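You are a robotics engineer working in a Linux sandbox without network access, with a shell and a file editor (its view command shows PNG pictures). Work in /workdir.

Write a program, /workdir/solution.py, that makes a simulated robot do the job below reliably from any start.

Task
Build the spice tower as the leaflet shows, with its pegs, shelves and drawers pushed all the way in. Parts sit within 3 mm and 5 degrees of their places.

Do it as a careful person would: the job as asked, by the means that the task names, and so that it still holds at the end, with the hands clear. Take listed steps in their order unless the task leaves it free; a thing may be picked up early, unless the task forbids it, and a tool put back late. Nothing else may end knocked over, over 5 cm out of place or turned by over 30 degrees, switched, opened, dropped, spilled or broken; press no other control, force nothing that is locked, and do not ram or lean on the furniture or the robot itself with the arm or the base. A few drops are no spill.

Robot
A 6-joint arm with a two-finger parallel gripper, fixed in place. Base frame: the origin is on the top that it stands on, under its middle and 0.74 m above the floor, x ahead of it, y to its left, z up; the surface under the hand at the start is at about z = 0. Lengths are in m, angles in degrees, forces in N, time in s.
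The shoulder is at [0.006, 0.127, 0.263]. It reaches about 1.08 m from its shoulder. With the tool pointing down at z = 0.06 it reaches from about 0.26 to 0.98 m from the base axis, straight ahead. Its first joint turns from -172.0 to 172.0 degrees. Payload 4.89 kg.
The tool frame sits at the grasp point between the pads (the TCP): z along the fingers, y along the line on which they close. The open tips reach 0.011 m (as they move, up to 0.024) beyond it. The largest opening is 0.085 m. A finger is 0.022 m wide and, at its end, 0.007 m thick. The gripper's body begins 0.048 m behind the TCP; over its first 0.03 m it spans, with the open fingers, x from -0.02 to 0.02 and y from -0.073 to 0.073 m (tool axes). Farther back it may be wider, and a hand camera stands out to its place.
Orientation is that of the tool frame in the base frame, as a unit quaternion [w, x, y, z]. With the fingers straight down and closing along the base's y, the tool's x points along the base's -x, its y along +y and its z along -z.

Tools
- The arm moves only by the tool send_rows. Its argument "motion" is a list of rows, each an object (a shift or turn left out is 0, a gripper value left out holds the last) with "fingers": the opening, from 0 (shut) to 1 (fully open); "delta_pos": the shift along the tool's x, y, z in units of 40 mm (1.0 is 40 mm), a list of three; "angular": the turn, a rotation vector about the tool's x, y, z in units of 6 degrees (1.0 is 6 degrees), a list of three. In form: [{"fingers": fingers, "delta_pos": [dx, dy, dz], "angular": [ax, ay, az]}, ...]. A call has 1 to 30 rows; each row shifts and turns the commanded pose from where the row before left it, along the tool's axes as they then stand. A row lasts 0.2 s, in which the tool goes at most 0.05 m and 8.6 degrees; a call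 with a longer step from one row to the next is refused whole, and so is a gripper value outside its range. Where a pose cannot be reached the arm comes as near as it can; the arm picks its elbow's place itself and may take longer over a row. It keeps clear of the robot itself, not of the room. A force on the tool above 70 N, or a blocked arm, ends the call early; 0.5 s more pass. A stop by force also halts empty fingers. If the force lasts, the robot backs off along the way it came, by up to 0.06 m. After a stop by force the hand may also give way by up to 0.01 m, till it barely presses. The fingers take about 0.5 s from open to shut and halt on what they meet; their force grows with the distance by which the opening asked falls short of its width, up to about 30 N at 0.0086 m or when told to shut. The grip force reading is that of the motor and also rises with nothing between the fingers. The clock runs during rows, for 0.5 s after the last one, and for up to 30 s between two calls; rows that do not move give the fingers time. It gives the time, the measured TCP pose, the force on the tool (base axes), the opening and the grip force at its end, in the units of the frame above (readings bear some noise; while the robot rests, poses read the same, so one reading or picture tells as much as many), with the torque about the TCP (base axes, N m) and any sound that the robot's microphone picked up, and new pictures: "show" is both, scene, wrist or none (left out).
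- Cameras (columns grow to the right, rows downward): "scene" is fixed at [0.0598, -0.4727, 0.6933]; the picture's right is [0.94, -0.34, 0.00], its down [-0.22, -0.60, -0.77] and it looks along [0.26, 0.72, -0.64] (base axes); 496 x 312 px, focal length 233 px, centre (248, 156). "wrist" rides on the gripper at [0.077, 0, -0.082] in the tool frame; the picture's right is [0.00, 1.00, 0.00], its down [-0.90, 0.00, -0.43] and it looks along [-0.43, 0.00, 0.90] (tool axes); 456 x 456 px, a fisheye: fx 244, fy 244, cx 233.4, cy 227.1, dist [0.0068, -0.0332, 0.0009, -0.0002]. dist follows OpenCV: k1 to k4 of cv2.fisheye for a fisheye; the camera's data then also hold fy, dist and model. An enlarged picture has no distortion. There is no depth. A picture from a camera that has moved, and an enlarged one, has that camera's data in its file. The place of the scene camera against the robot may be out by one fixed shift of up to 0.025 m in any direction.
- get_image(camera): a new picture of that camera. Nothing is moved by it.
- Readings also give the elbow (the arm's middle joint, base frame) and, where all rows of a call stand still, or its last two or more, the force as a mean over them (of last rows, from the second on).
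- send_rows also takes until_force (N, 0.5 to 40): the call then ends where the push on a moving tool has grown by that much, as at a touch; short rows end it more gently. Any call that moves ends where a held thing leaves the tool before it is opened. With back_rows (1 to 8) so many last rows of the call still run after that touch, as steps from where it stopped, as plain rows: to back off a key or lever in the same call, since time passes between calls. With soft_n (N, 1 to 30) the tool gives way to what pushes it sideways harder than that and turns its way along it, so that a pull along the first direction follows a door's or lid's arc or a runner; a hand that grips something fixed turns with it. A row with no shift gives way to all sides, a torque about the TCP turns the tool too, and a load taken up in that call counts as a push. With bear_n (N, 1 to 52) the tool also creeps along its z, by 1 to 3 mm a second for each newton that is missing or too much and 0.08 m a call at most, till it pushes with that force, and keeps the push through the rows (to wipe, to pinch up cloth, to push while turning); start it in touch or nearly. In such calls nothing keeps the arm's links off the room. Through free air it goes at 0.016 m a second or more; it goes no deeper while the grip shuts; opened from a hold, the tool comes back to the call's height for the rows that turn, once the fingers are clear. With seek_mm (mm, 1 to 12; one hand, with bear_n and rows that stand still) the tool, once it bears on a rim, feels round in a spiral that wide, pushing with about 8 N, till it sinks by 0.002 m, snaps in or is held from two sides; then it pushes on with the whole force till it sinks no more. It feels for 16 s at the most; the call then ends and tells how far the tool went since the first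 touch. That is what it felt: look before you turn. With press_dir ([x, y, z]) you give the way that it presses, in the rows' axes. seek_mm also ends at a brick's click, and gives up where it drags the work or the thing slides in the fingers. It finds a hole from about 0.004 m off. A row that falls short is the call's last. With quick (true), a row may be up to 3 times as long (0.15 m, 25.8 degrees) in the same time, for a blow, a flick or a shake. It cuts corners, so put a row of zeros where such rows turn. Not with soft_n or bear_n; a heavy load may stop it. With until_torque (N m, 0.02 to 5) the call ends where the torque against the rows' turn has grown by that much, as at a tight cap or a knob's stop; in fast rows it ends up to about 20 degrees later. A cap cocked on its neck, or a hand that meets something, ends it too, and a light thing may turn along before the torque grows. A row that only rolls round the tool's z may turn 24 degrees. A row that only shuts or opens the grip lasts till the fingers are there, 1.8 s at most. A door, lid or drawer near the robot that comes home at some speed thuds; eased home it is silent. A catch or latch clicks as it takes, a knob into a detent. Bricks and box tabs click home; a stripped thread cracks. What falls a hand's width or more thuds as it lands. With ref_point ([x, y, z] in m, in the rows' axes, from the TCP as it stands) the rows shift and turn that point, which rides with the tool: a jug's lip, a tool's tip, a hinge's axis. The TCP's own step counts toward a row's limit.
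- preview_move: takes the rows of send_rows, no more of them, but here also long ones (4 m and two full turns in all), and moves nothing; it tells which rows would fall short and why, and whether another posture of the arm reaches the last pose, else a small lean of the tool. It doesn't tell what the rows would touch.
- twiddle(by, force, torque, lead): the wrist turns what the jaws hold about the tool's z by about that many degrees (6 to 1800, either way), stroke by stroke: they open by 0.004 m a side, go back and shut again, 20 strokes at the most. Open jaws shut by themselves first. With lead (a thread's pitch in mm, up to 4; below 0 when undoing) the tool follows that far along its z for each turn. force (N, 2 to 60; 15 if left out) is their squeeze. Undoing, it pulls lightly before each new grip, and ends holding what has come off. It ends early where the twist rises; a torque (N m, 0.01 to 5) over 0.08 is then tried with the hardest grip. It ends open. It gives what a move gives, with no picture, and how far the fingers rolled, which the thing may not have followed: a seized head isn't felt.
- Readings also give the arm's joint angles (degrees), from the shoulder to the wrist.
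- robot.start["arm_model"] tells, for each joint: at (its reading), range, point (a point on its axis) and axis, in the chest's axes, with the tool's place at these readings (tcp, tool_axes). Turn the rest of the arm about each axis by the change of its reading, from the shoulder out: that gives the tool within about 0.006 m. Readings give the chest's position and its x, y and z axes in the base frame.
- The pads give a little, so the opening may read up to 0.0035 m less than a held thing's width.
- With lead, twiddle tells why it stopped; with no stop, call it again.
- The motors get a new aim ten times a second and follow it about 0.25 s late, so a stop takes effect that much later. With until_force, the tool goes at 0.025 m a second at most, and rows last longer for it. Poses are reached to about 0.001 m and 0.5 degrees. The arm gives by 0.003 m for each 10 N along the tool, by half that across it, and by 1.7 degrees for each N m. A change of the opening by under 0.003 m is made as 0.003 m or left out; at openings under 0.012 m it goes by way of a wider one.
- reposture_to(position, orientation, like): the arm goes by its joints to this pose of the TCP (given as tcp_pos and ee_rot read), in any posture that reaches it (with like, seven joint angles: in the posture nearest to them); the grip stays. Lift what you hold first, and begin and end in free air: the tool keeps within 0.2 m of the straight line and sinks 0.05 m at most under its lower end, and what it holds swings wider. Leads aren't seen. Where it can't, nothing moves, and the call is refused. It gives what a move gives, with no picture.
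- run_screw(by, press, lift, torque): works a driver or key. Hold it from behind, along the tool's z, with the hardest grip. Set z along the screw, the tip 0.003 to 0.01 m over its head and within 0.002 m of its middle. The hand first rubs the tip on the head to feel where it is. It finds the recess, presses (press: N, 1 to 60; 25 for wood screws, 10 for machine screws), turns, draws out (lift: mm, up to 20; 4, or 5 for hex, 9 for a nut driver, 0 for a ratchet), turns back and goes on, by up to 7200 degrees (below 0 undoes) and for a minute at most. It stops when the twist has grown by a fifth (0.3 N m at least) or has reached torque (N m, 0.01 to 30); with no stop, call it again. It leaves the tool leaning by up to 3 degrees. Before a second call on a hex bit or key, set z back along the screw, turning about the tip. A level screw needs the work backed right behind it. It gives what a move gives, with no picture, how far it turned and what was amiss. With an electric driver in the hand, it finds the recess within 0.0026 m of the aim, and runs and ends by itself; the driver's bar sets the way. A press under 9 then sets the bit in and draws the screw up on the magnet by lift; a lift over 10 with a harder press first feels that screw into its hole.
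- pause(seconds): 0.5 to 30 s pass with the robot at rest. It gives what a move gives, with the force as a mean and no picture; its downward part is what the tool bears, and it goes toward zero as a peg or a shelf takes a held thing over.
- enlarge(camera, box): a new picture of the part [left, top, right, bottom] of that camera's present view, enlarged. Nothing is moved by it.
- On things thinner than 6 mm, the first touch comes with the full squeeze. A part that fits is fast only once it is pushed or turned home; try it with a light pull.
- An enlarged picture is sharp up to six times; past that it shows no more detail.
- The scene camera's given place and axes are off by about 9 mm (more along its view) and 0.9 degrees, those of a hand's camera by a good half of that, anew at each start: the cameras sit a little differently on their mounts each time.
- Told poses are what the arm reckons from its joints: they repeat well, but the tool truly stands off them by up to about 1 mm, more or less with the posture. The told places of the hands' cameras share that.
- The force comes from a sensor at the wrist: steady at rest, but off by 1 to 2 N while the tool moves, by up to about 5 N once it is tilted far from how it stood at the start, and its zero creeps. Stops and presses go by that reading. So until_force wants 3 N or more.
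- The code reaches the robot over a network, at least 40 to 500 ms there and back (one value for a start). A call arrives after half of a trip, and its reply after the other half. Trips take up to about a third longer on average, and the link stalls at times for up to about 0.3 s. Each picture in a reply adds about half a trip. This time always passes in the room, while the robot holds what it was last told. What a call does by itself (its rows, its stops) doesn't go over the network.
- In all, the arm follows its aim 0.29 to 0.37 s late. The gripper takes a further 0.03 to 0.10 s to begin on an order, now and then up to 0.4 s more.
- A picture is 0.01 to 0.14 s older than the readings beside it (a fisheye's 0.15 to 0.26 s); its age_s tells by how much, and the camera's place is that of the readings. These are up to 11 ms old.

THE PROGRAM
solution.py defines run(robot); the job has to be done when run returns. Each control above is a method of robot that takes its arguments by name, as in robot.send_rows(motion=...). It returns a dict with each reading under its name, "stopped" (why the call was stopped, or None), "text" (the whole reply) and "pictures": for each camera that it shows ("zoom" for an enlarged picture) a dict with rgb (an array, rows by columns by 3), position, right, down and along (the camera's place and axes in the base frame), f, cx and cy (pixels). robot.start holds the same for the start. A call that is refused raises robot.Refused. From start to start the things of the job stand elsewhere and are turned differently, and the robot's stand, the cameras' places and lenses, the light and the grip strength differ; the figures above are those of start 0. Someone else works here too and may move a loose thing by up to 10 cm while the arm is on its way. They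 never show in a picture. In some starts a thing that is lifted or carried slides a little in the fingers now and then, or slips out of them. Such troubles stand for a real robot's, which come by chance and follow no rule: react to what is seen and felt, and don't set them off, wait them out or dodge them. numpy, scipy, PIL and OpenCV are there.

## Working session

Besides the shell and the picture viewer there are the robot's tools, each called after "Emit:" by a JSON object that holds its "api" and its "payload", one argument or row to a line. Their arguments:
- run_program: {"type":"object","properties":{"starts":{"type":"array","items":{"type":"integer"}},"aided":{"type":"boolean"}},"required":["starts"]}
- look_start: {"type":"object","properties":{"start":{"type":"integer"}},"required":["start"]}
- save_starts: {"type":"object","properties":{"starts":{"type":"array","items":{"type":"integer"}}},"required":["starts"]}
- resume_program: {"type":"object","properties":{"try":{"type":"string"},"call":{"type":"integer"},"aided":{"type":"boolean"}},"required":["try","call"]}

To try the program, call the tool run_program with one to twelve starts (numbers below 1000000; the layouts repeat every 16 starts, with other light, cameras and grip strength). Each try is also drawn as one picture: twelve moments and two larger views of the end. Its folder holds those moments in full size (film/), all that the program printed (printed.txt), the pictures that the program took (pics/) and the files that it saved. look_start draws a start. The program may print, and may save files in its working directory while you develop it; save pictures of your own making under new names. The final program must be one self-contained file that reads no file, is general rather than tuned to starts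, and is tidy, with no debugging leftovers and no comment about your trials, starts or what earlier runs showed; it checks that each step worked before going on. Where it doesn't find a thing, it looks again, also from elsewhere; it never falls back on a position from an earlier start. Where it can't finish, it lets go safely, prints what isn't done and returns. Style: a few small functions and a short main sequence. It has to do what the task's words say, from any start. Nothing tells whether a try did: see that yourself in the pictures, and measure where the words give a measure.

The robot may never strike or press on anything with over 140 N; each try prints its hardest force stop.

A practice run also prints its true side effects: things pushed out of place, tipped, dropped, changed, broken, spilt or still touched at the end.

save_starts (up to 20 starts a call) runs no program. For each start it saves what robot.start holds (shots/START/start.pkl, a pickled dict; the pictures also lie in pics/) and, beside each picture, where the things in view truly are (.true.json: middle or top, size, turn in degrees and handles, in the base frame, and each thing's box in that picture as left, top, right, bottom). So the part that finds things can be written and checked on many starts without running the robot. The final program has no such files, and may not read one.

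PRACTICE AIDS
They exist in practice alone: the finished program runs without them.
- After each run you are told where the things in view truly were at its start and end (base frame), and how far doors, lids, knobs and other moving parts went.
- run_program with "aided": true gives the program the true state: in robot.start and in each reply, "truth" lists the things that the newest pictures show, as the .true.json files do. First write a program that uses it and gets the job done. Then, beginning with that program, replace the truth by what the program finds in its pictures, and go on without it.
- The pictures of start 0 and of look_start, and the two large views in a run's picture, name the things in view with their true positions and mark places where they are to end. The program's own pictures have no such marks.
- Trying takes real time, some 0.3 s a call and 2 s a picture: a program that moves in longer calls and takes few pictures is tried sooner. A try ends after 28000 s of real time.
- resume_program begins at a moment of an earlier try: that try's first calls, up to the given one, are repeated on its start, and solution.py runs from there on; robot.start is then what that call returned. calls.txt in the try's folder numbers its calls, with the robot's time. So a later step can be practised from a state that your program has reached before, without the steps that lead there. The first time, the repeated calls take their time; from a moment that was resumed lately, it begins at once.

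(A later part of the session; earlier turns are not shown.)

```bash
cd /workdir; cat src/a_geometry.py src/b_hand.py src/c_parts.py src/d_arm.py
```

```text
"""Builds the spice tower: base, sides, top, pegs, shelves and drawers, in the leaflet's order.

Lengths are in mm and angles in degrees; a pose is a 4 x 4 matrix. Every thing is a union of
convex pieces. That one model serves to find it in the pictures, to measure it on the table and
in the hand, and to keep the arm clear of it.
"""
import itertools
from contextlib import suppress
from copy import copy
from dataclasses import dataclass, field, replace
from functools import lru_cache

import cv2
import numpy as np
from numpy.linalg import inv, norm
from scipy.optimize import least_squares
from scipy.spatial import ConvexHull
from scipy.spatial.transform import Rotation


class Setback(Exception):
    """A step did not work out and has to be looked at again. The graver it is, the sooner the step is given up."""

    def __init__(self, text, gravity=1):
        super().__init__(text)
        self.gravity = gravity


# ---------------------------------------------------------------- geometry

def shift(x=0.0, y=0.0, z=0.0):
    pose = np.eye(4)
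    pose[:3, 3] = x, y, z
    return pose


def step(change):
    """The pose that a shift and a rotation vector, six numbers, stand for."""
    pose = shift(*change[:3])
    pose[:3, :3] = cv2.Rodrigues(np.radians(np.array(change[3:], float)))[0]
    return pose


def turn(x=0.0, y=0.0, z=0.0):
    return step([0, 0, 0, x, y, z])


def between(start, end):
    """The six numbers that lead from one pose to another, in the axes of the first."""
    change = inv(start) @ end
    return np.r_[change[:3, 3], Rotation.from_matrix(change[:3, :3]).as_rotvec(degrees=True)]


def apply(pose, points):
    return np.asarray(points, float) @ pose[:3, :3].T + pose[:3, 3]


def unit(vectors):
    return vectors / (norm(vectors, axis=-1, keepdims=True) + 1e-12)


def outside(values, low, high):
    """How far the values lie beyond these bounds."""
    return values - np.minimum(np.maximum(values, low), high)


def heading(pose):
    return np.degrees(np.arctan2(pose[1, 0] - pose[0, 1], pose[0, 0] + pose[1, 1]))


def tilt(pose):
    return np.degrees(np.arccos(min(pose[2, 2], 1)))


def swung(pose, point, rotation):
    """The pose turned about the point by a rotation vector."""
    return shift(*point) @ turn(*rotation) @ shift(*-point) @ pose


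def levelled(pose):
    """The pose set flat on the table."""
    return shift(*pose[:2, 3]) @ turn(z=heading(pose))


def box(*spans):
    """Corners of a box. A span is a half width or a tuple of coordinates."""
    spans = [span if isinstance(span, tuple) else (-span, span) for span in spans]
    return np.array(list(itertools.product(*spans)), float)


def drum(*rings, sides=12):
    """Corners of a body of revolution about z, given as (radius, height) rings."""
    angles = np.arange(sides) * 2 * np.pi / sides
    return np.vstack([np.c_[r * np.cos(angles), r * np.sin(angles), np.full(sides, z)] for r, z in rings])


def hull(*corners):
    return np.vstack(corners)


def pair(*pieces):
    """The pieces together with their copies mirrored in x."""
    return [piece * [side, 1, 1] for piece in pieces for side in (1, -1)]


class Shape:
    """A union of convex pieces, with points and their directions along its true edges."""

    def __init__(self, pieces, spacing):
        hulls = [ConvexHull(piece) for piece in pieces]
        self.pieces, self.bounds = pieces, [(piece.min(0)[:, None], piece.max(0)[:, None]) for piece in pieces]
        self.planes = [np.unique(h.equations.round(6), axis=0) for h in hulls]
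        self.corners = np.vstack(pieces)
        self.low, self.high = self.corners.min(0), self.corners.max(0)
        self.middle, self.radius = (self.low + self.high) / 2, norm(self.high - self.low) / 2
        points, ways = [], []
        for piece, h in zip(pieces, hulls):
            for face, corner in itertools.product(range(len(h.simplices)), range(3)):
                other = h.neighbors[face, corner]
                if other > face and h.equations[face, :3] @ h.equations[other, :3] < 0.9999:
                    a, b = piece[np.delete(h.simplices[face], corner)]
                    count = max(1, round(norm(b - a) / spacing))
                    points += [a + (b - a) * (k + 0.5) / count for k in range(count)]
                    ways += [unit(b - a)] * count
        points, ways = np.array(points), np.array(ways)
        across = unit(np.cross(ways, [0.27, 0.53, 0.8]))
        ring = [points + 0.1 * (np.cos(a) * across + np.sin(a) * np.cross(ways, across))
                for a in np.arange(24) * np.pi / 12 + 0.01]
        filled = (self.distance(np.vstack(ring)) < 1e-4).reshape(24, -1).mean(0)
        true_edge = (abs(filled - 0.5) > 0.06) & (filled < 0.95)
        self.points, self.ways = points[true_edge], ways[true_edge]

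    def distance(self, points):
        """How far the points are outside, at least; negative inside."""
        nearest, columns = np.inf, np.ascontiguousarray(points.T)
        for (low, high), planes in zip(self.bounds, self.planes):
            by_planes = (planes[:, :3] @ columns + planes[:, 3:]).max(0)
            by_box = norm(outside(columns, low, high), axis=0)
            nearest = np.minimum(nearest, np.where(by_box > 0, np.maximum(by_planes, by_box), by_planes))
        return nearest

    def foot(self, pose):
        return apply(pose, self.corners)[:, 2].min()

    def set_on(self, pose, height):
        """The pose moved up or down till its lowest point is at the height."""
        return shift(z=height - self.foot(pose)) @ pose

    def hides(self, points, eye, grow):
        """Which of the points the shape, grown by a margin, hides from the eye."""
        def cuts(planes, some):
            slope = planes[:, :3] @ (eye - points[some]).T + 1e-9
            share = (grow - planes[:, :3] @ points[some].T - planes[:, 3:]) / slope
            return np.where(slope < 0, share, 0).max(0, initial=0) < np.where(slope > 0, share, 1).min(0, initial=1)

        hidden = cuts(np.c_[np.vstack([np.eye(3), -np.eye(3)]), np.r_[-self.high, self.low]], slice(None))
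        if hidden.any():
            hidden[hidden] = np.any([cuts(planes, hidden) for planes in self.planes], axis=0)
        return hidden


# ---------------------------------------------------------------- the robot's build

DOWN = turn(y=180)
LENS = shift(77, 0, -82) @ turn(y=-25.5)
SHOULDER = np.array([60.0, 0.0, 263.0])
UPPER_ARM, FOREARM, WRIST_OFFSET, WRIST_LINK, TOOL_LENGTH = 425, 392, 134, 100, 242
JOINT_RANGES = np.array([[-165, 165], [-45, 105], [14, 155], [-60, 265], [20, 160], [-172, 172]])
LEEWAY = 7    # how far a joint may pass the range that is planned with


def fingertips(width):
    """How far the tips reach beyond the TCP at this opening."""
    return 11 + 0.922 * (np.sqrt(57 ** 2 - (width / 2 - 5) ** 2) - 42.9)


@lru_cache(maxsize=None)
def hand_shape(width, with_camera=True):
    tip, pad = fingertips(width), width / 2
    knuckle = (55 + width * 0.085, -63 - width * 0.28)
    finger = [box((pad, pad + 7), 11, (tip - 37.5, tip)),
              hull(box((pad + 7, pad + 13), 7.5, (tip - 6,)), box((pad + 7, pad + 14), 7.5, (tip - 38,))),
              hull(box((pad + 2, pad + 14), 7.5, (tip - 38,)), box((pad + 2, pad + 32), 7.5, (tip - 57, tip - 46))),
              hull(box((pad + 2, pad + 13), 19.5, (tip - 50, tip - 39)), box((7, 19), 19.5, (-83, -71))),
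              hull(box((pad + 19, pad + 32), 13.5, (tip - 57, tip - 46)),
                   box((knuckle[0] - 8, knuckle[0] + 8), 13.5, (knuckle[1] - 8, knuckle[1] + 8)))]
    body = [hull(box(20, 14, (-52,)), box(20, 38, (-80, -62))), drum((38, -72), (38, -145)), box((-60, -36), 24, (-175, -105))]
    camera = [hull(box((36,), 8, (-140, -120)), box((76,), 8, (-112, -96))), apply(LENS, box(16, 16, (-32, -5)))]
    return Shape([piece[:, [1, 0, 2]] for piece in pair(*finger)] + body + camera * with_camera, 6)


def pad_shape(width):
    """The faces that the bright plates behind the pads' rubber turn to the camera."""
    tip = fingertips(width)
    face = box((width / 2 + 1.3, width / 2 + 6.5), (11.1, 11.3), (tip - 37, tip - 2.9))
    return Shape([piece[:, [1, 0, 2]] for piece in pair(face)], 1)


def joints_for(pose, slack=0):
    """The joint angles that put the TCP at the pose, or None if they are out of range by more than the slack."""
    along = pose[:3, 2]
    wrist = pose[:3, 3] - TOOL_LENGTH * along - SHOULDER
    if norm(wrist[:2]) < WRIST_OFFSET + 40 - slack:
        return None
    pan = np.arctan2(wrist[1], wrist[0]) - np.arcsin(WRIST_OFFSET / norm(wrist[:2]))
    outward, sideways = np.array([np.cos(pan), np.sin(pan), 0]), np.array([-np.sin(pan), np.cos(pan), 0])
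    link = unit(np.cross(along, sideways))
    far, high = (wrist - WRIST_LINK * link) @ outward, wrist[2] - WRIST_LINK * link[2]
    cosine = (far ** 2 + high ** 2 - UPPER_ARM ** 2 - FOREARM ** 2) / (2 * UPPER_ARM * FOREARM)
    elbow = np.arccos(np.clip(cosine, -1, 1))
    lift = np.arctan2(far, high) - np.arctan2(FOREARM * np.sin(elbow), UPPER_ARM + FOREARM * np.cos(elbow))
    joints = np.degrees([pan, lift, elbow, lift + elbow - np.arctan2(-link[2], link @ outward),
                         np.arccos(np.clip(along @ sideways, -1, 1)),
                         np.arctan2(pose[:3, 0] @ np.cross(link, along), -pose[:3, 0] @ link)])
    return joints if abs(outside(joints, *JOINT_RANGES.T)).max() <= slack else None


def arm_frames(joints):
    """The frames of upper arm, forearm, wrist and tool at these joint angles."""
    upper = shift(*SHOULDER) @ turn(z=joints[0]) @ turn(y=joints[1])
    fore = upper @ shift(z=UPPER_ARM) @ turn(y=joints[2])
    wrist = fore @ shift(z=FOREARM) @ turn(y=-joints[3])
    tool = wrist @ shift(WRIST_LINK, WRIST_OFFSET) @ turn(x=90 - joints[4]) @ DOWN @ shift(z=TOOL_LENGTH)
    return upper, fore, wrist, tool @ turn(z=joints[5])


ARM_RODS = [(0, (0, 90, 0), (0, 160, 0), 85), (0, (0, 138, 0), (0, 138, 400), 55),
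            (1, (0, 27, 0), (0, 147, 0), 62), (1, (0, 7, 0), (0, 7, 390), 45), (2, (0, -13, 0), (0, 127, 0), 46),
            (2, (-10, 134, 0), (110, 134, 0), 46), (3, (0, 0, -262), (0, 0, -160), 44)]
ARM_BALLS = [(frame, np.linspace(start, end, 2 + int(norm(np.subtract(end, start)) / 30)), radius)
             for frame, start, end, radius in ARM_RODS]


# ---------------------------------------------------------------- the kit

@dataclass(eq=False)
class Grip:
    pose: np.ndarray         # the tool in the part's frame
    width: float
    opening: float
    final: bool = False      # the part can be fitted with it; the others only serve to lay it anew
    swivels: bool = False    # the part has to hang upright from it, or it turns between the pads


@dataclass(eq=False)
class Kind:
    shape: Shape
    paint: dict                                 # points on and around it, by their tint
    lies: tuple = (shift(),)                    # the turns by which it may lie; it is only laid in the first four
    grips: list = field(default_factory=list)   # the best first
    entry: tuple = (0, 0, 0)                    # its way from the mouth of its seat to its place
    lift: float = 0                             # how much higher than its place it is carried in
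    pushed: float = 0                           # how much of that way may be left to a push
    pushes: list = field(default_factory=list)  # grips that only touch it, to push it home
    drops: tuple = ((0, 0, 0),)                 # the heights, and tilts about the tool's x and y, to let it go at
    floors: tuple = (0, 8)                      # the heights of what it may lie on


@dataclass(eq=False)
class Thing:
    name: str
    kind: Kind
    pose: np.ndarray
    lost: bool = False                         # it is no longer at this pose
    tries: list = field(default_factory=list)  # the grips that were tried on it, each with where it lay

    @property
    def middle(self):
        return apply(self.pose, self.kind.shape.middle)


def grips(spot, width, bite, leans, flips=(0,), play=10, final=True, swivels=False):
    """Grips that close along the y of spot, which lies bite deep between the pads.

    Unleaned, the tool comes down the z of spot; unflipped, its camera is towards -x.
    """
    return [Grip(spot @ turn(y=lean) @ turn(z=flip) @ DOWN @ shift(z=bite - fingertips(width)),
                 width, width + play, final, swivels) for lean in leans for flip in flips]


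def pushes(spot, width, postures):
    """Ways to push along the x of spot with the leading corners of the fingertips, by lean and flip."""
    return [Grip(spot @ turn(y=lean) @ turn(z=flip) @ DOWN @ shift(-11 if flip else 11, 0, -fingertips(width)), width, width)
            for lean, flip in postures]


def plate(x, y, z, slot):
    """A plate with the two slots for the sides."""
    return [box(x, (-y, -slot), z), box(x, (slot, y), z), box(26.9, slot, z), *pair(box((39.1, x), slot, z))]


ALONG_X = turn(z=90)
BOTH = (0, 180)
FROM_THE_FRONT = ((-38, 0), (-50, 0), (-62, 180))

BASE = Kind(Shape(plate(61.8, 57.8, (0.4, 25.5), 25.5), 3),
            {'brown': box((-51, -15, 15, 51), (-46, -15, 15, 46), (25.5,))},
            grips=grips(shift(z=26) @ ALONG_X, 54, 6, [0], BOTH, play=4))

SIDE = Kind(Shape([box((-6, 2), 43, (0, 164)), *[box((2, 6), 43, z) for z in ((0, 49), (58, 107), (116, 164))],
                   hull(box(6, 25, (-14.5, 0)), box(4, 23, (-17,))),
                   box(6, 16, (164, 173.6)), box(6, (5.4, 16), (173.6, 184)), box(6, (-16, -5.4), (173.6, 184)),
                   hull(box(6, 16, (184, 195)), box(4, 12, (200,)))], 3),
            {'brown': hull(box((-2,), 43, (10, 35, 70, 95, 130, 155)), box(6, 25, (25, 82, 140)))},
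            tuple(turn(x=90) @ turn(z=roll) for roll in (0, 180, 90, -90, 30, -30, 150, -150, 60, -60, 120, -120)),
            [grip for lean in (-45, -55, -35, -65, -75) for edge in BOTH
             for grip in grips(turn(z=edge) @ shift(0, -24, 144) @ ALONG_X, 12, 17.5, [lean])]
            + grips(shift(z=186) @ ALONG_X, 12, 9, (45, -45, 60, -60, 30, -30, 75, -75), BOTH, play=8)
            + [grip for x, z, lean in ((3.8, 175, 45), (5.5, 172, 30), (1.5, 177, 60)) for face in BOTH
               for grip in grips(turn(z=face) @ shift(x, 0, z), 32, 0, [lean], BOTH, 14, swivels=True)]
            + [grip for z, width, lean in ((180, 32, 90), (180, 32, 75), (180, 32, 105), (-12, 50, 100)) for face in BOTH
               for grip in grips(turn(z=face) @ shift(11 * abs(np.cos(np.radians(lean))) - 4, 0, z), width, 0, [lean], BOTH, 14, False)],
            entry=(0, 0, -17), floors=(0, 8, 24))

TOP = Kind(Shape(plate(58, 52, (0, 9.3), 16.6) + [drum((6, 9.3), (6, 22)), drum((6, 21), (11, 24), (11, 34), (7, 38))], 3),
           {'brown': box((-48, -20, 20, 48), (-42, -25, 25, 42), (0, 9.3))}, (shift(), turn(x=148), turn(y=151)),
           [grip for lean in (0, -15) for yaw in (0, 15, -15)
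            for grip in grips(shift(z=29) @ turn(z=yaw), 22, 13, [lean], BOTH, play=20)]
           + [grip for yaw in range(0, 360, 45) for grip in grips(shift(z=29) @ turn(z=yaw), 22, 10, [-30], BOTH, 20, False)]
< truncated lines 320-354 >
...e)]
              + [grip for roll, reach, width in ((0, 10, 68), (90, 20, 47.5), (-90, 20, 47.5), (180, 10, 68))
                 for grip in grips(shift(0, -33, 24) @ turn(y=roll) @ shift(z=reach) @ ALONG_X, width, 8,
                                   [-45, -30, -60, 0, -90], BOTH, play=12, final=False)],
              entry=(0, 83, 0), lift=1.5, pushed=36, pushes=pushes(shift(0, -37, 18) @ ALONG_X, 26, FROM_THE_FRONT))

FRONT = hull(box((-28, -14, 0, 14, 28), (-33,), (0.3, 47.5)), box((-26, -16, 16, 26), (-36.5,), (8, 20)), box(33.6, (-33,), (8, 24, 40)))
DRAWERS = {colour: replace(DRAWER, paint={colour: FRONT}) for colour in ('green', 'yellow', 'blue')}

SHEET = shift(0, -96, 2) @ turn(x=-30)
LEAFLET = Kind(Shape([apply(SHEET, box(210, (0, 3), (0, 302))), box(204, (-92, 95), (0, 2)),
                      *pair(hull(box((120, 122), (-90, 86), (2,)), box((120, 122), (22,), (200,))))], 10),
               {'white': apply(SHEET, hull(box(203, (0,), (8, 100, 200, 294)), box((-120, -40, 40, 120), (0,), (6, 296)))),
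                'pale': hull(box((-200, -100, 0, 100, 200), (-112,), (0,)), box(228, (-90,), (0,)),
                             apply(SHEET, box(225, (0,), (100, 200)))),
                'brown': apply(SHEET, hull(box((130, 178), (0,), (42, 98)), box((-150,), (0,), (195,))))},
               grips=grips(SHEET @ shift(0, 1.5, 290), 3, 15, [0, -20, 20], BOTH, play=34), floors=(0,))

SLAB = box(125, 122.5, (0, 8))
GROUND = Shape([box(123, 120.5, (-40, 8))], 20)    # a board with the table under it
RACKS = {'panel board': Shape([box(x, (y - 15, y + 15), (8, 24)) for x in ((-72, -54), (34, 52)) for y in (40, 92)], 8),
         'drawer board': Shape(pair(box((35, 75), (54, 63), (8, 20)), box((35, 75), (90, 100), (8, 20))), 8)}
BOARDS = {name: Kind(Shape([SLAB, *rack.pieces], 8), {}) for name, rack in RACKS.items()}
PACKED_BOARDS = {
    'panel board': Kind(Shape([SLAB] + [box((-91, 73), (y - 6, y + 6), (8, 94)) for y in (40, 92)], 8),
                        {'white': hull(box(117, (-110, -80, -50, -20, 10, 66, 115), (8,)), box((-80, -40, 0, 40, 80), (-115, 0, 115), (8,))),
                         'brown': box((-80, -50, -20, 10, 40, 65), (40, 92), (94,))}, floors=(0,)),
    'drawer board': Kind(Shape([SLAB, *pair(box((24, 86), (27, 119), (20, 28)))]
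                               + [piece + (x, -63, 8) for piece in DRAWER.shape.pieces[:5] for x in (-89, -1)], 8),
                         {'white': hull(box(105, (20, 50, 80, 110), (8,)), box((0,), (30, 60, 90, 115), (8,)), box((50, 80, 115), (-115, -60, 0), (8,))),
                          'pale': box((-72, -38, 38, 72), (50, 80, 108), (28,))},
                         floors=(0,))}

ON_BOARD = {    # the parts that come on each board, and the spots of those that are held by its rack or tray
    'panel board': (('top', None), ('side', (-9, 40, 51)), ('side', (-9, 92, 51)), ('peg', None), ('peg', None)),
    'drawer board': (('shelf', (-55, 73, 24)), ('shelf', (55, 73, 24)),
                     ('blue drawer', (-89, -63, 32)), ('green drawer', (-1, -63, 32)), ('yellow drawer', None))}

FORECOURT = Shape([box(60, (-215, -58), (0, 70))], 10)    # the room before the base through which the lowest drawer goes in

STAND = Kind(Shape([box((-135, 155), (-220, 155), (0, 100)), box((-135, -65), (-210, -140), (100, 1200))], 100), {})

PLAN = [('side', SIDE, shift(-33, 0, 26)), ('side', SIDE, shift(33, 0, 26) @ turn(z=180)),
        ('top', TOP, shift(z=190)),
        ('peg', PEG, shift(-35, 0, 200)), ('peg', PEG, shift(35, 0, 200) @ turn(z=180)),
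        ('shelf', SHELF, shift(0, -5, 79)), ('shelf', SHELF, shift(0, -5, 137)),
        *[(f'{colour} drawer', DRAWERS[colour], shift(0, -14, z)) for colour, z in zip(DRAWERS, (26, 83, 141))]]


@lru_cache(maxsize=None)
def assembly(count):
    """The base with so many parts of the plan in their places, as one kind of thing."""
    parts = [(BASE, shift())] + [(kind, place) for _, kind, place in PLAN[:count]]
    return Kind(Shape([apply(place, piece) for kind, place in parts for piece in kind.shape.pieces], 3),
                {'brown': np.vstack([apply(place, kind.paint['brown']) for kind, place in parts[:4]])}, floors=(0,))


class Tower:
    """The base, and the parts that are in it with their poses against it."""

    def __init__(self, base):
        self.base, self.parts = base, {}
        self.done = 0    # so many steps of the plan have been seen to be done

    def stand_at(self, pose):
        self.base.pose = pose
        for thing, place in self.parts.items():
            thing.pose = pose @ place

    def add(self, thing):
        self.parts[thing] = inv(self.base.pose) @ thing.pose
# ---------------------------------------------------------------- moving

SAFE_HEIGHT, ELBOW_ROOM = 300, 220    # below that height the arm stays so near to the things of the job
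HUB = shift(520, -150, 520) @ turn(z=-15) @ DOWN


class Arm:
    """Moves the tool clear of the things it knows of, and keeps track of what it holds."""

    def __init__(self, robot):
        self.robot, self.reply = robot, robot.start
        self.aim = self.pose
        self.things = [Thing('stand', STAND, shift())]
        self.load = self.grip = self.hold = None    # the held thing, its grip, and its pose in the tool frame

    @property
    def pose(self):
        pose = shift(*np.multiply(self.reply['tcp_pos'], 1000))
        pose[:3, :3] = Rotation.from_quat(np.roll(self.reply['ee_rot'], -1)).as_matrix()
        return pose

    @property
    def width(self):
        return self.reply['grip_width'] * 1000

    @property
    def force(self):
        return np.array(self.reply['contact_force'])

    def known(self, *but):
        """The things that lie about in known places."""
        return [thing for thing in self.things if not thing.lost and thing not in (self.load, *but)]

    def mistrust(self, point, reach):
        """Takes note that the loose things within reach of the point may have been moved."""
        for thing in self.known():
            near = thing.kind.shape.distance(apply(inv(thing.pose), [point]))[0] < reach
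            thing.lost = near and thing.name not in (*BOARDS, 'stand')

    def clearance(self, pose, width=None, ignore=None, laden=False):
        """The least gap between the robot at this tool pose and the things, safety margins taken off."""
        joints = joints_for(pose, LEEWAY)
        if joints is None:
            return -np.inf
        hand = hand_shape(round(self.width if width is None else width))
        frames = arm_frames(joints)
        points = [apply(pose, hand.points)] + [apply(frames[k], centres) for k, centres, _ in ARM_BALLS]
        margins = [0.5 + 0.06 * (hand.high[2] - hand.points[:, 2])] + [np.full(len(c), r + 8) for _, c, r in ARM_BALLS]
        if laden and self.load:
            points.append(apply(pose @ self.hold, self.load.kind.shape.points[::3]))
            margins.append(np.zeros(len(points[-1])))
        points, margins = np.vstack(points), np.concatenate(margins)
        gap, astray = min(50, (points[:, 2] - margins).min()), points[:, 2] - margins < SAFE_HEIGHT
        if gap < -5:
            return gap
        for thing in self.things:
            shape, local = thing.kind.shape, thing.pose[:3, :3].T @ (points - thing.pose[:3, 3]).T
            beyond = outside(local, shape.low[:, None], shape.high[:, None])
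            astray &= norm(thing.pose[:2, :3] @ beyond, axis=0) + margins > ELBOW_ROOM
            near = norm(beyond, axis=0) - margins < max(gap, 0.1)
            if thing not in (self.load, ignore) and near.any():
                gap = min(gap, (shape.distance(local.T[near]) - margins[near]).min())
        return min(gap, (points[astray, 2] - margins[astray] - SAFE_HEIGHT).min(initial=gap))

    def follow(self, poses, rest=2, **options):
        """Sends the poses as rows and rests for some more. False if the motion was stopped on the way."""
        poses = [*poses, *[poses[-1]] * rest]
        for rows in np.array_split(poses, -(-len(poses) // 30)):
            changes = [between(a, b).round(4) for a, b in zip([self.aim, *rows], rows)]
            self.reply = self.robot.send_rows(
                motion=[{'delta_pos': list(c[:3] / 40), 'angular': list(c[3:] / 6)} for c in changes], **options)
            error = between(rows[-1], self.pose)    # rows add up unseen, so the reckoned aim is drawn to the readings
            self.aim = rows[-1] @ step(error * (1 if self.reply['stopped'] or norm(error) > 1.2 else 0.4))
            if self.load and (self.width < 1.5 or 'left the tool' in (self.reply['stopped'] or '')):
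                thing = self.release()
                thing.pose, thing.lost = thing.kind.shape.set_on(thing.pose, 0), True
                raise Setback(f'the {thing.name} slipped out of the fingers')
            if self.reply['stopped']:
                return False
        return True

    def slide(self, goals, speed=100, **options):
        """Goes straight to the goal, or through each of several, at the speed in mm/s."""
        poses = [self.aim]
        for goal in np.reshape(goals, (-1, 4, 4)):
            start, change = poses[-1], between(poses[-1], goal)
            count = int(max(norm(change[:3]) * 5 / speed, norm(change[3:]) / 5.5)) + 1
            poses += [start @ step(change * (k + 1) / count) for k in range(count)]
        return self.follow(poses[1:], **options)

    def gap_along(self, way, floor):
        """The least clearance along the way, taken from its ends inwards; it gives up once that is down to the floor."""
        gap = np.inf if way else -np.inf
        for k in np.argsort(-abs(np.arange(len(way)) - len(way) / 2)):
            gap = min(gap, self.clearance(way[k], laden=True))
            if self.load and self.grip.swivels:
                gap = min(gap, 3 * (tilt(self.aim @ self.hold) + 20 - tilt(way[k] @ self.hold)))
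            if gap <= floor:
                break
        return gap

    def way_out(self, pose):
        """The pose, or one a little way off, from which the tool can best be raised."""
        enough = min(self.clearance(pose, laden=True) - 3, 12)
        moves = [(0, 0, 0), (0, 0, -60), (0, 0, -130), *[turn(z=yaw)[:3, 0] * far - (0, 0, 10) for far in (25, 70) for yaw in range(0, 360, 45)]]
        return max((pose @ shift(*move) for move in moves),
                   key=lambda out: min(self.gap_along(joint_way([pose, *climb(out, 380)]), -5), enough))

    def way_to(self, goal):
        """The lowest way to the goal that is well clear of everything, else the clearest; None if there is none."""
        enough = min(self.clearance(self.aim, laden=True), self.clearance(goal, laden=True), 33) - 3
        best, best_gap = None, min(enough, 0)
        for out in (np.copy, self.way_out) if np.isfinite(enough) else ():
            for knots, toll in routes(out(self.aim), out(goal), self.load and self.grip):
                way, floor = joint_way([self.aim, *knots, goal]), best_gap + toll * bool(best)
                gap = self.gap_along(way, floor)
                if gap > floor:
                    best, best_gap = way, gap
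                if gap >= enough:
                    return way
            if best_gap > 4:
                break
        return best

    def travel(self, goal):
        way = self.way_to(goal)
        if not way:
            raise Setback('there is no clear way for the arm')
        self.go(way)

    def go(self, way):
        """Follows a way that should be free. After a knock it backs off, and trusts nothing nearby to be in its place."""
        start = self.aim
        if not self.follow(way):
            here = np.argmin([norm(between(self.pose, pose)) for pose in way])
            self.mistrust(self.pose[:3, 3], 150)
            self.slide([start, *way][here::-1][:3], 60)
            raise Setback('the arm was stopped on its way', 5)

    def fingers(self, opening):
        self.reply = self.robot.send_rows(motion=[{'fingers': min(opening / 85, 1)}])

    def release(self):
        """Takes note that the load is no longer held, and gives it."""
        thing, self.load = self.load, None
        thing.pose = self.pose @ self.hold
        return thing


def raised(pose, height):
    """The pose lifted to the height, and drawn in towards the shoulder as far as it needs to be."""
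    lifted = shift(z=max(0, height - pose[2, 3])) @ pose
    inward = unit((SHOULDER - pose[:3, 3]) * [1, 1, 0])
    options = (shift(*inward * distance) @ lifted for distance in range(0, 300, 25))
    return next((option for option in options if joints_for(option, LEEWAY - 2) is not None), pose)


def climb(pose, height):
    return [pose] + [raised(pose, z) for z in np.arange(height, pose[2, 3], -90)[::-1]]


def routes(start, end, grip):
    """Poses to pass between two, from low to high, each list with the clearance that its detour has to earn.

    A load is kept low and over the straight line if possible; one that swivels is only turned about the vertical.
    """
    shares = np.arange(1, 8) / 8
    for height in (0, 100, 170, 240, 310, 380, 450, 520):
        up, down = climb(start, height), climb(end, height)
        if grip and grip.swivels:
            angle, across = heading(down[-1] @ inv(up[-1])), (down[-1] - up[-1])[:3, 3]
            for whole in (angle, angle - 360 * np.sign(angle)):
                yield up + [shift(*across * share) @ swung(up[-1], up[-1][:3, 3], (0, 0, whole * share)) for share in shares] + down[::-1], 0
        elif grip:
            tools = [arm_frames(joints)[3] for joints in np.linspace(joints_for(start, LEEWAY), joints_for(end, LEEWAY), 5)[1:4]]
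            arch = [raised(shift(*(start + (end - start) * share - tool)[:3, 3]) @ tool, height) for share, tool in zip(shares[1::2], tools)]
            for ends in sorted({min(height, 130), height}):
                yield climb(start, ends) + arch + climb(end, ends)[::-1], 0
        yield up + down[::-1], 0
    for height in (380, 520):
        yield climb(start, height) + [HUB] + climb(end, height)[::-1], 8


def joint_way(poses):
    """Tool poses, a row apart, along straight lines in joint space; it starts and ends gently."""
    knots = [joints_for(pose, LEEWAY) for pose in poses]
    if any(knot is None for knot in knots):
        return []
    joints = np.vstack([np.linspace(a, b, 2 + int(abs(b - a).max() / 6)) for a, b in zip(knots, knots[1:])])
    tools = [arm_frames(q)[3] for q in joints]
    changes = np.array([between(a, b) for a, b in zip(tools, tools[1:])])
    effort = np.r_[0, np.cumsum(np.maximum(norm(changes[:, :3], axis=1) / 42, norm(changes[:, 3:], axis=1) / 7.2))]
    paces = np.ones(int(effort[-1]) + 3)
    paces[[0, -1]] = 0.5
    marks = np.cumsum(paces) / paces.sum() * effort[-1]
    return [arm_frames([np.interp(mark, effort, column) for column in joints.T])[3] for mark in marks]
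```

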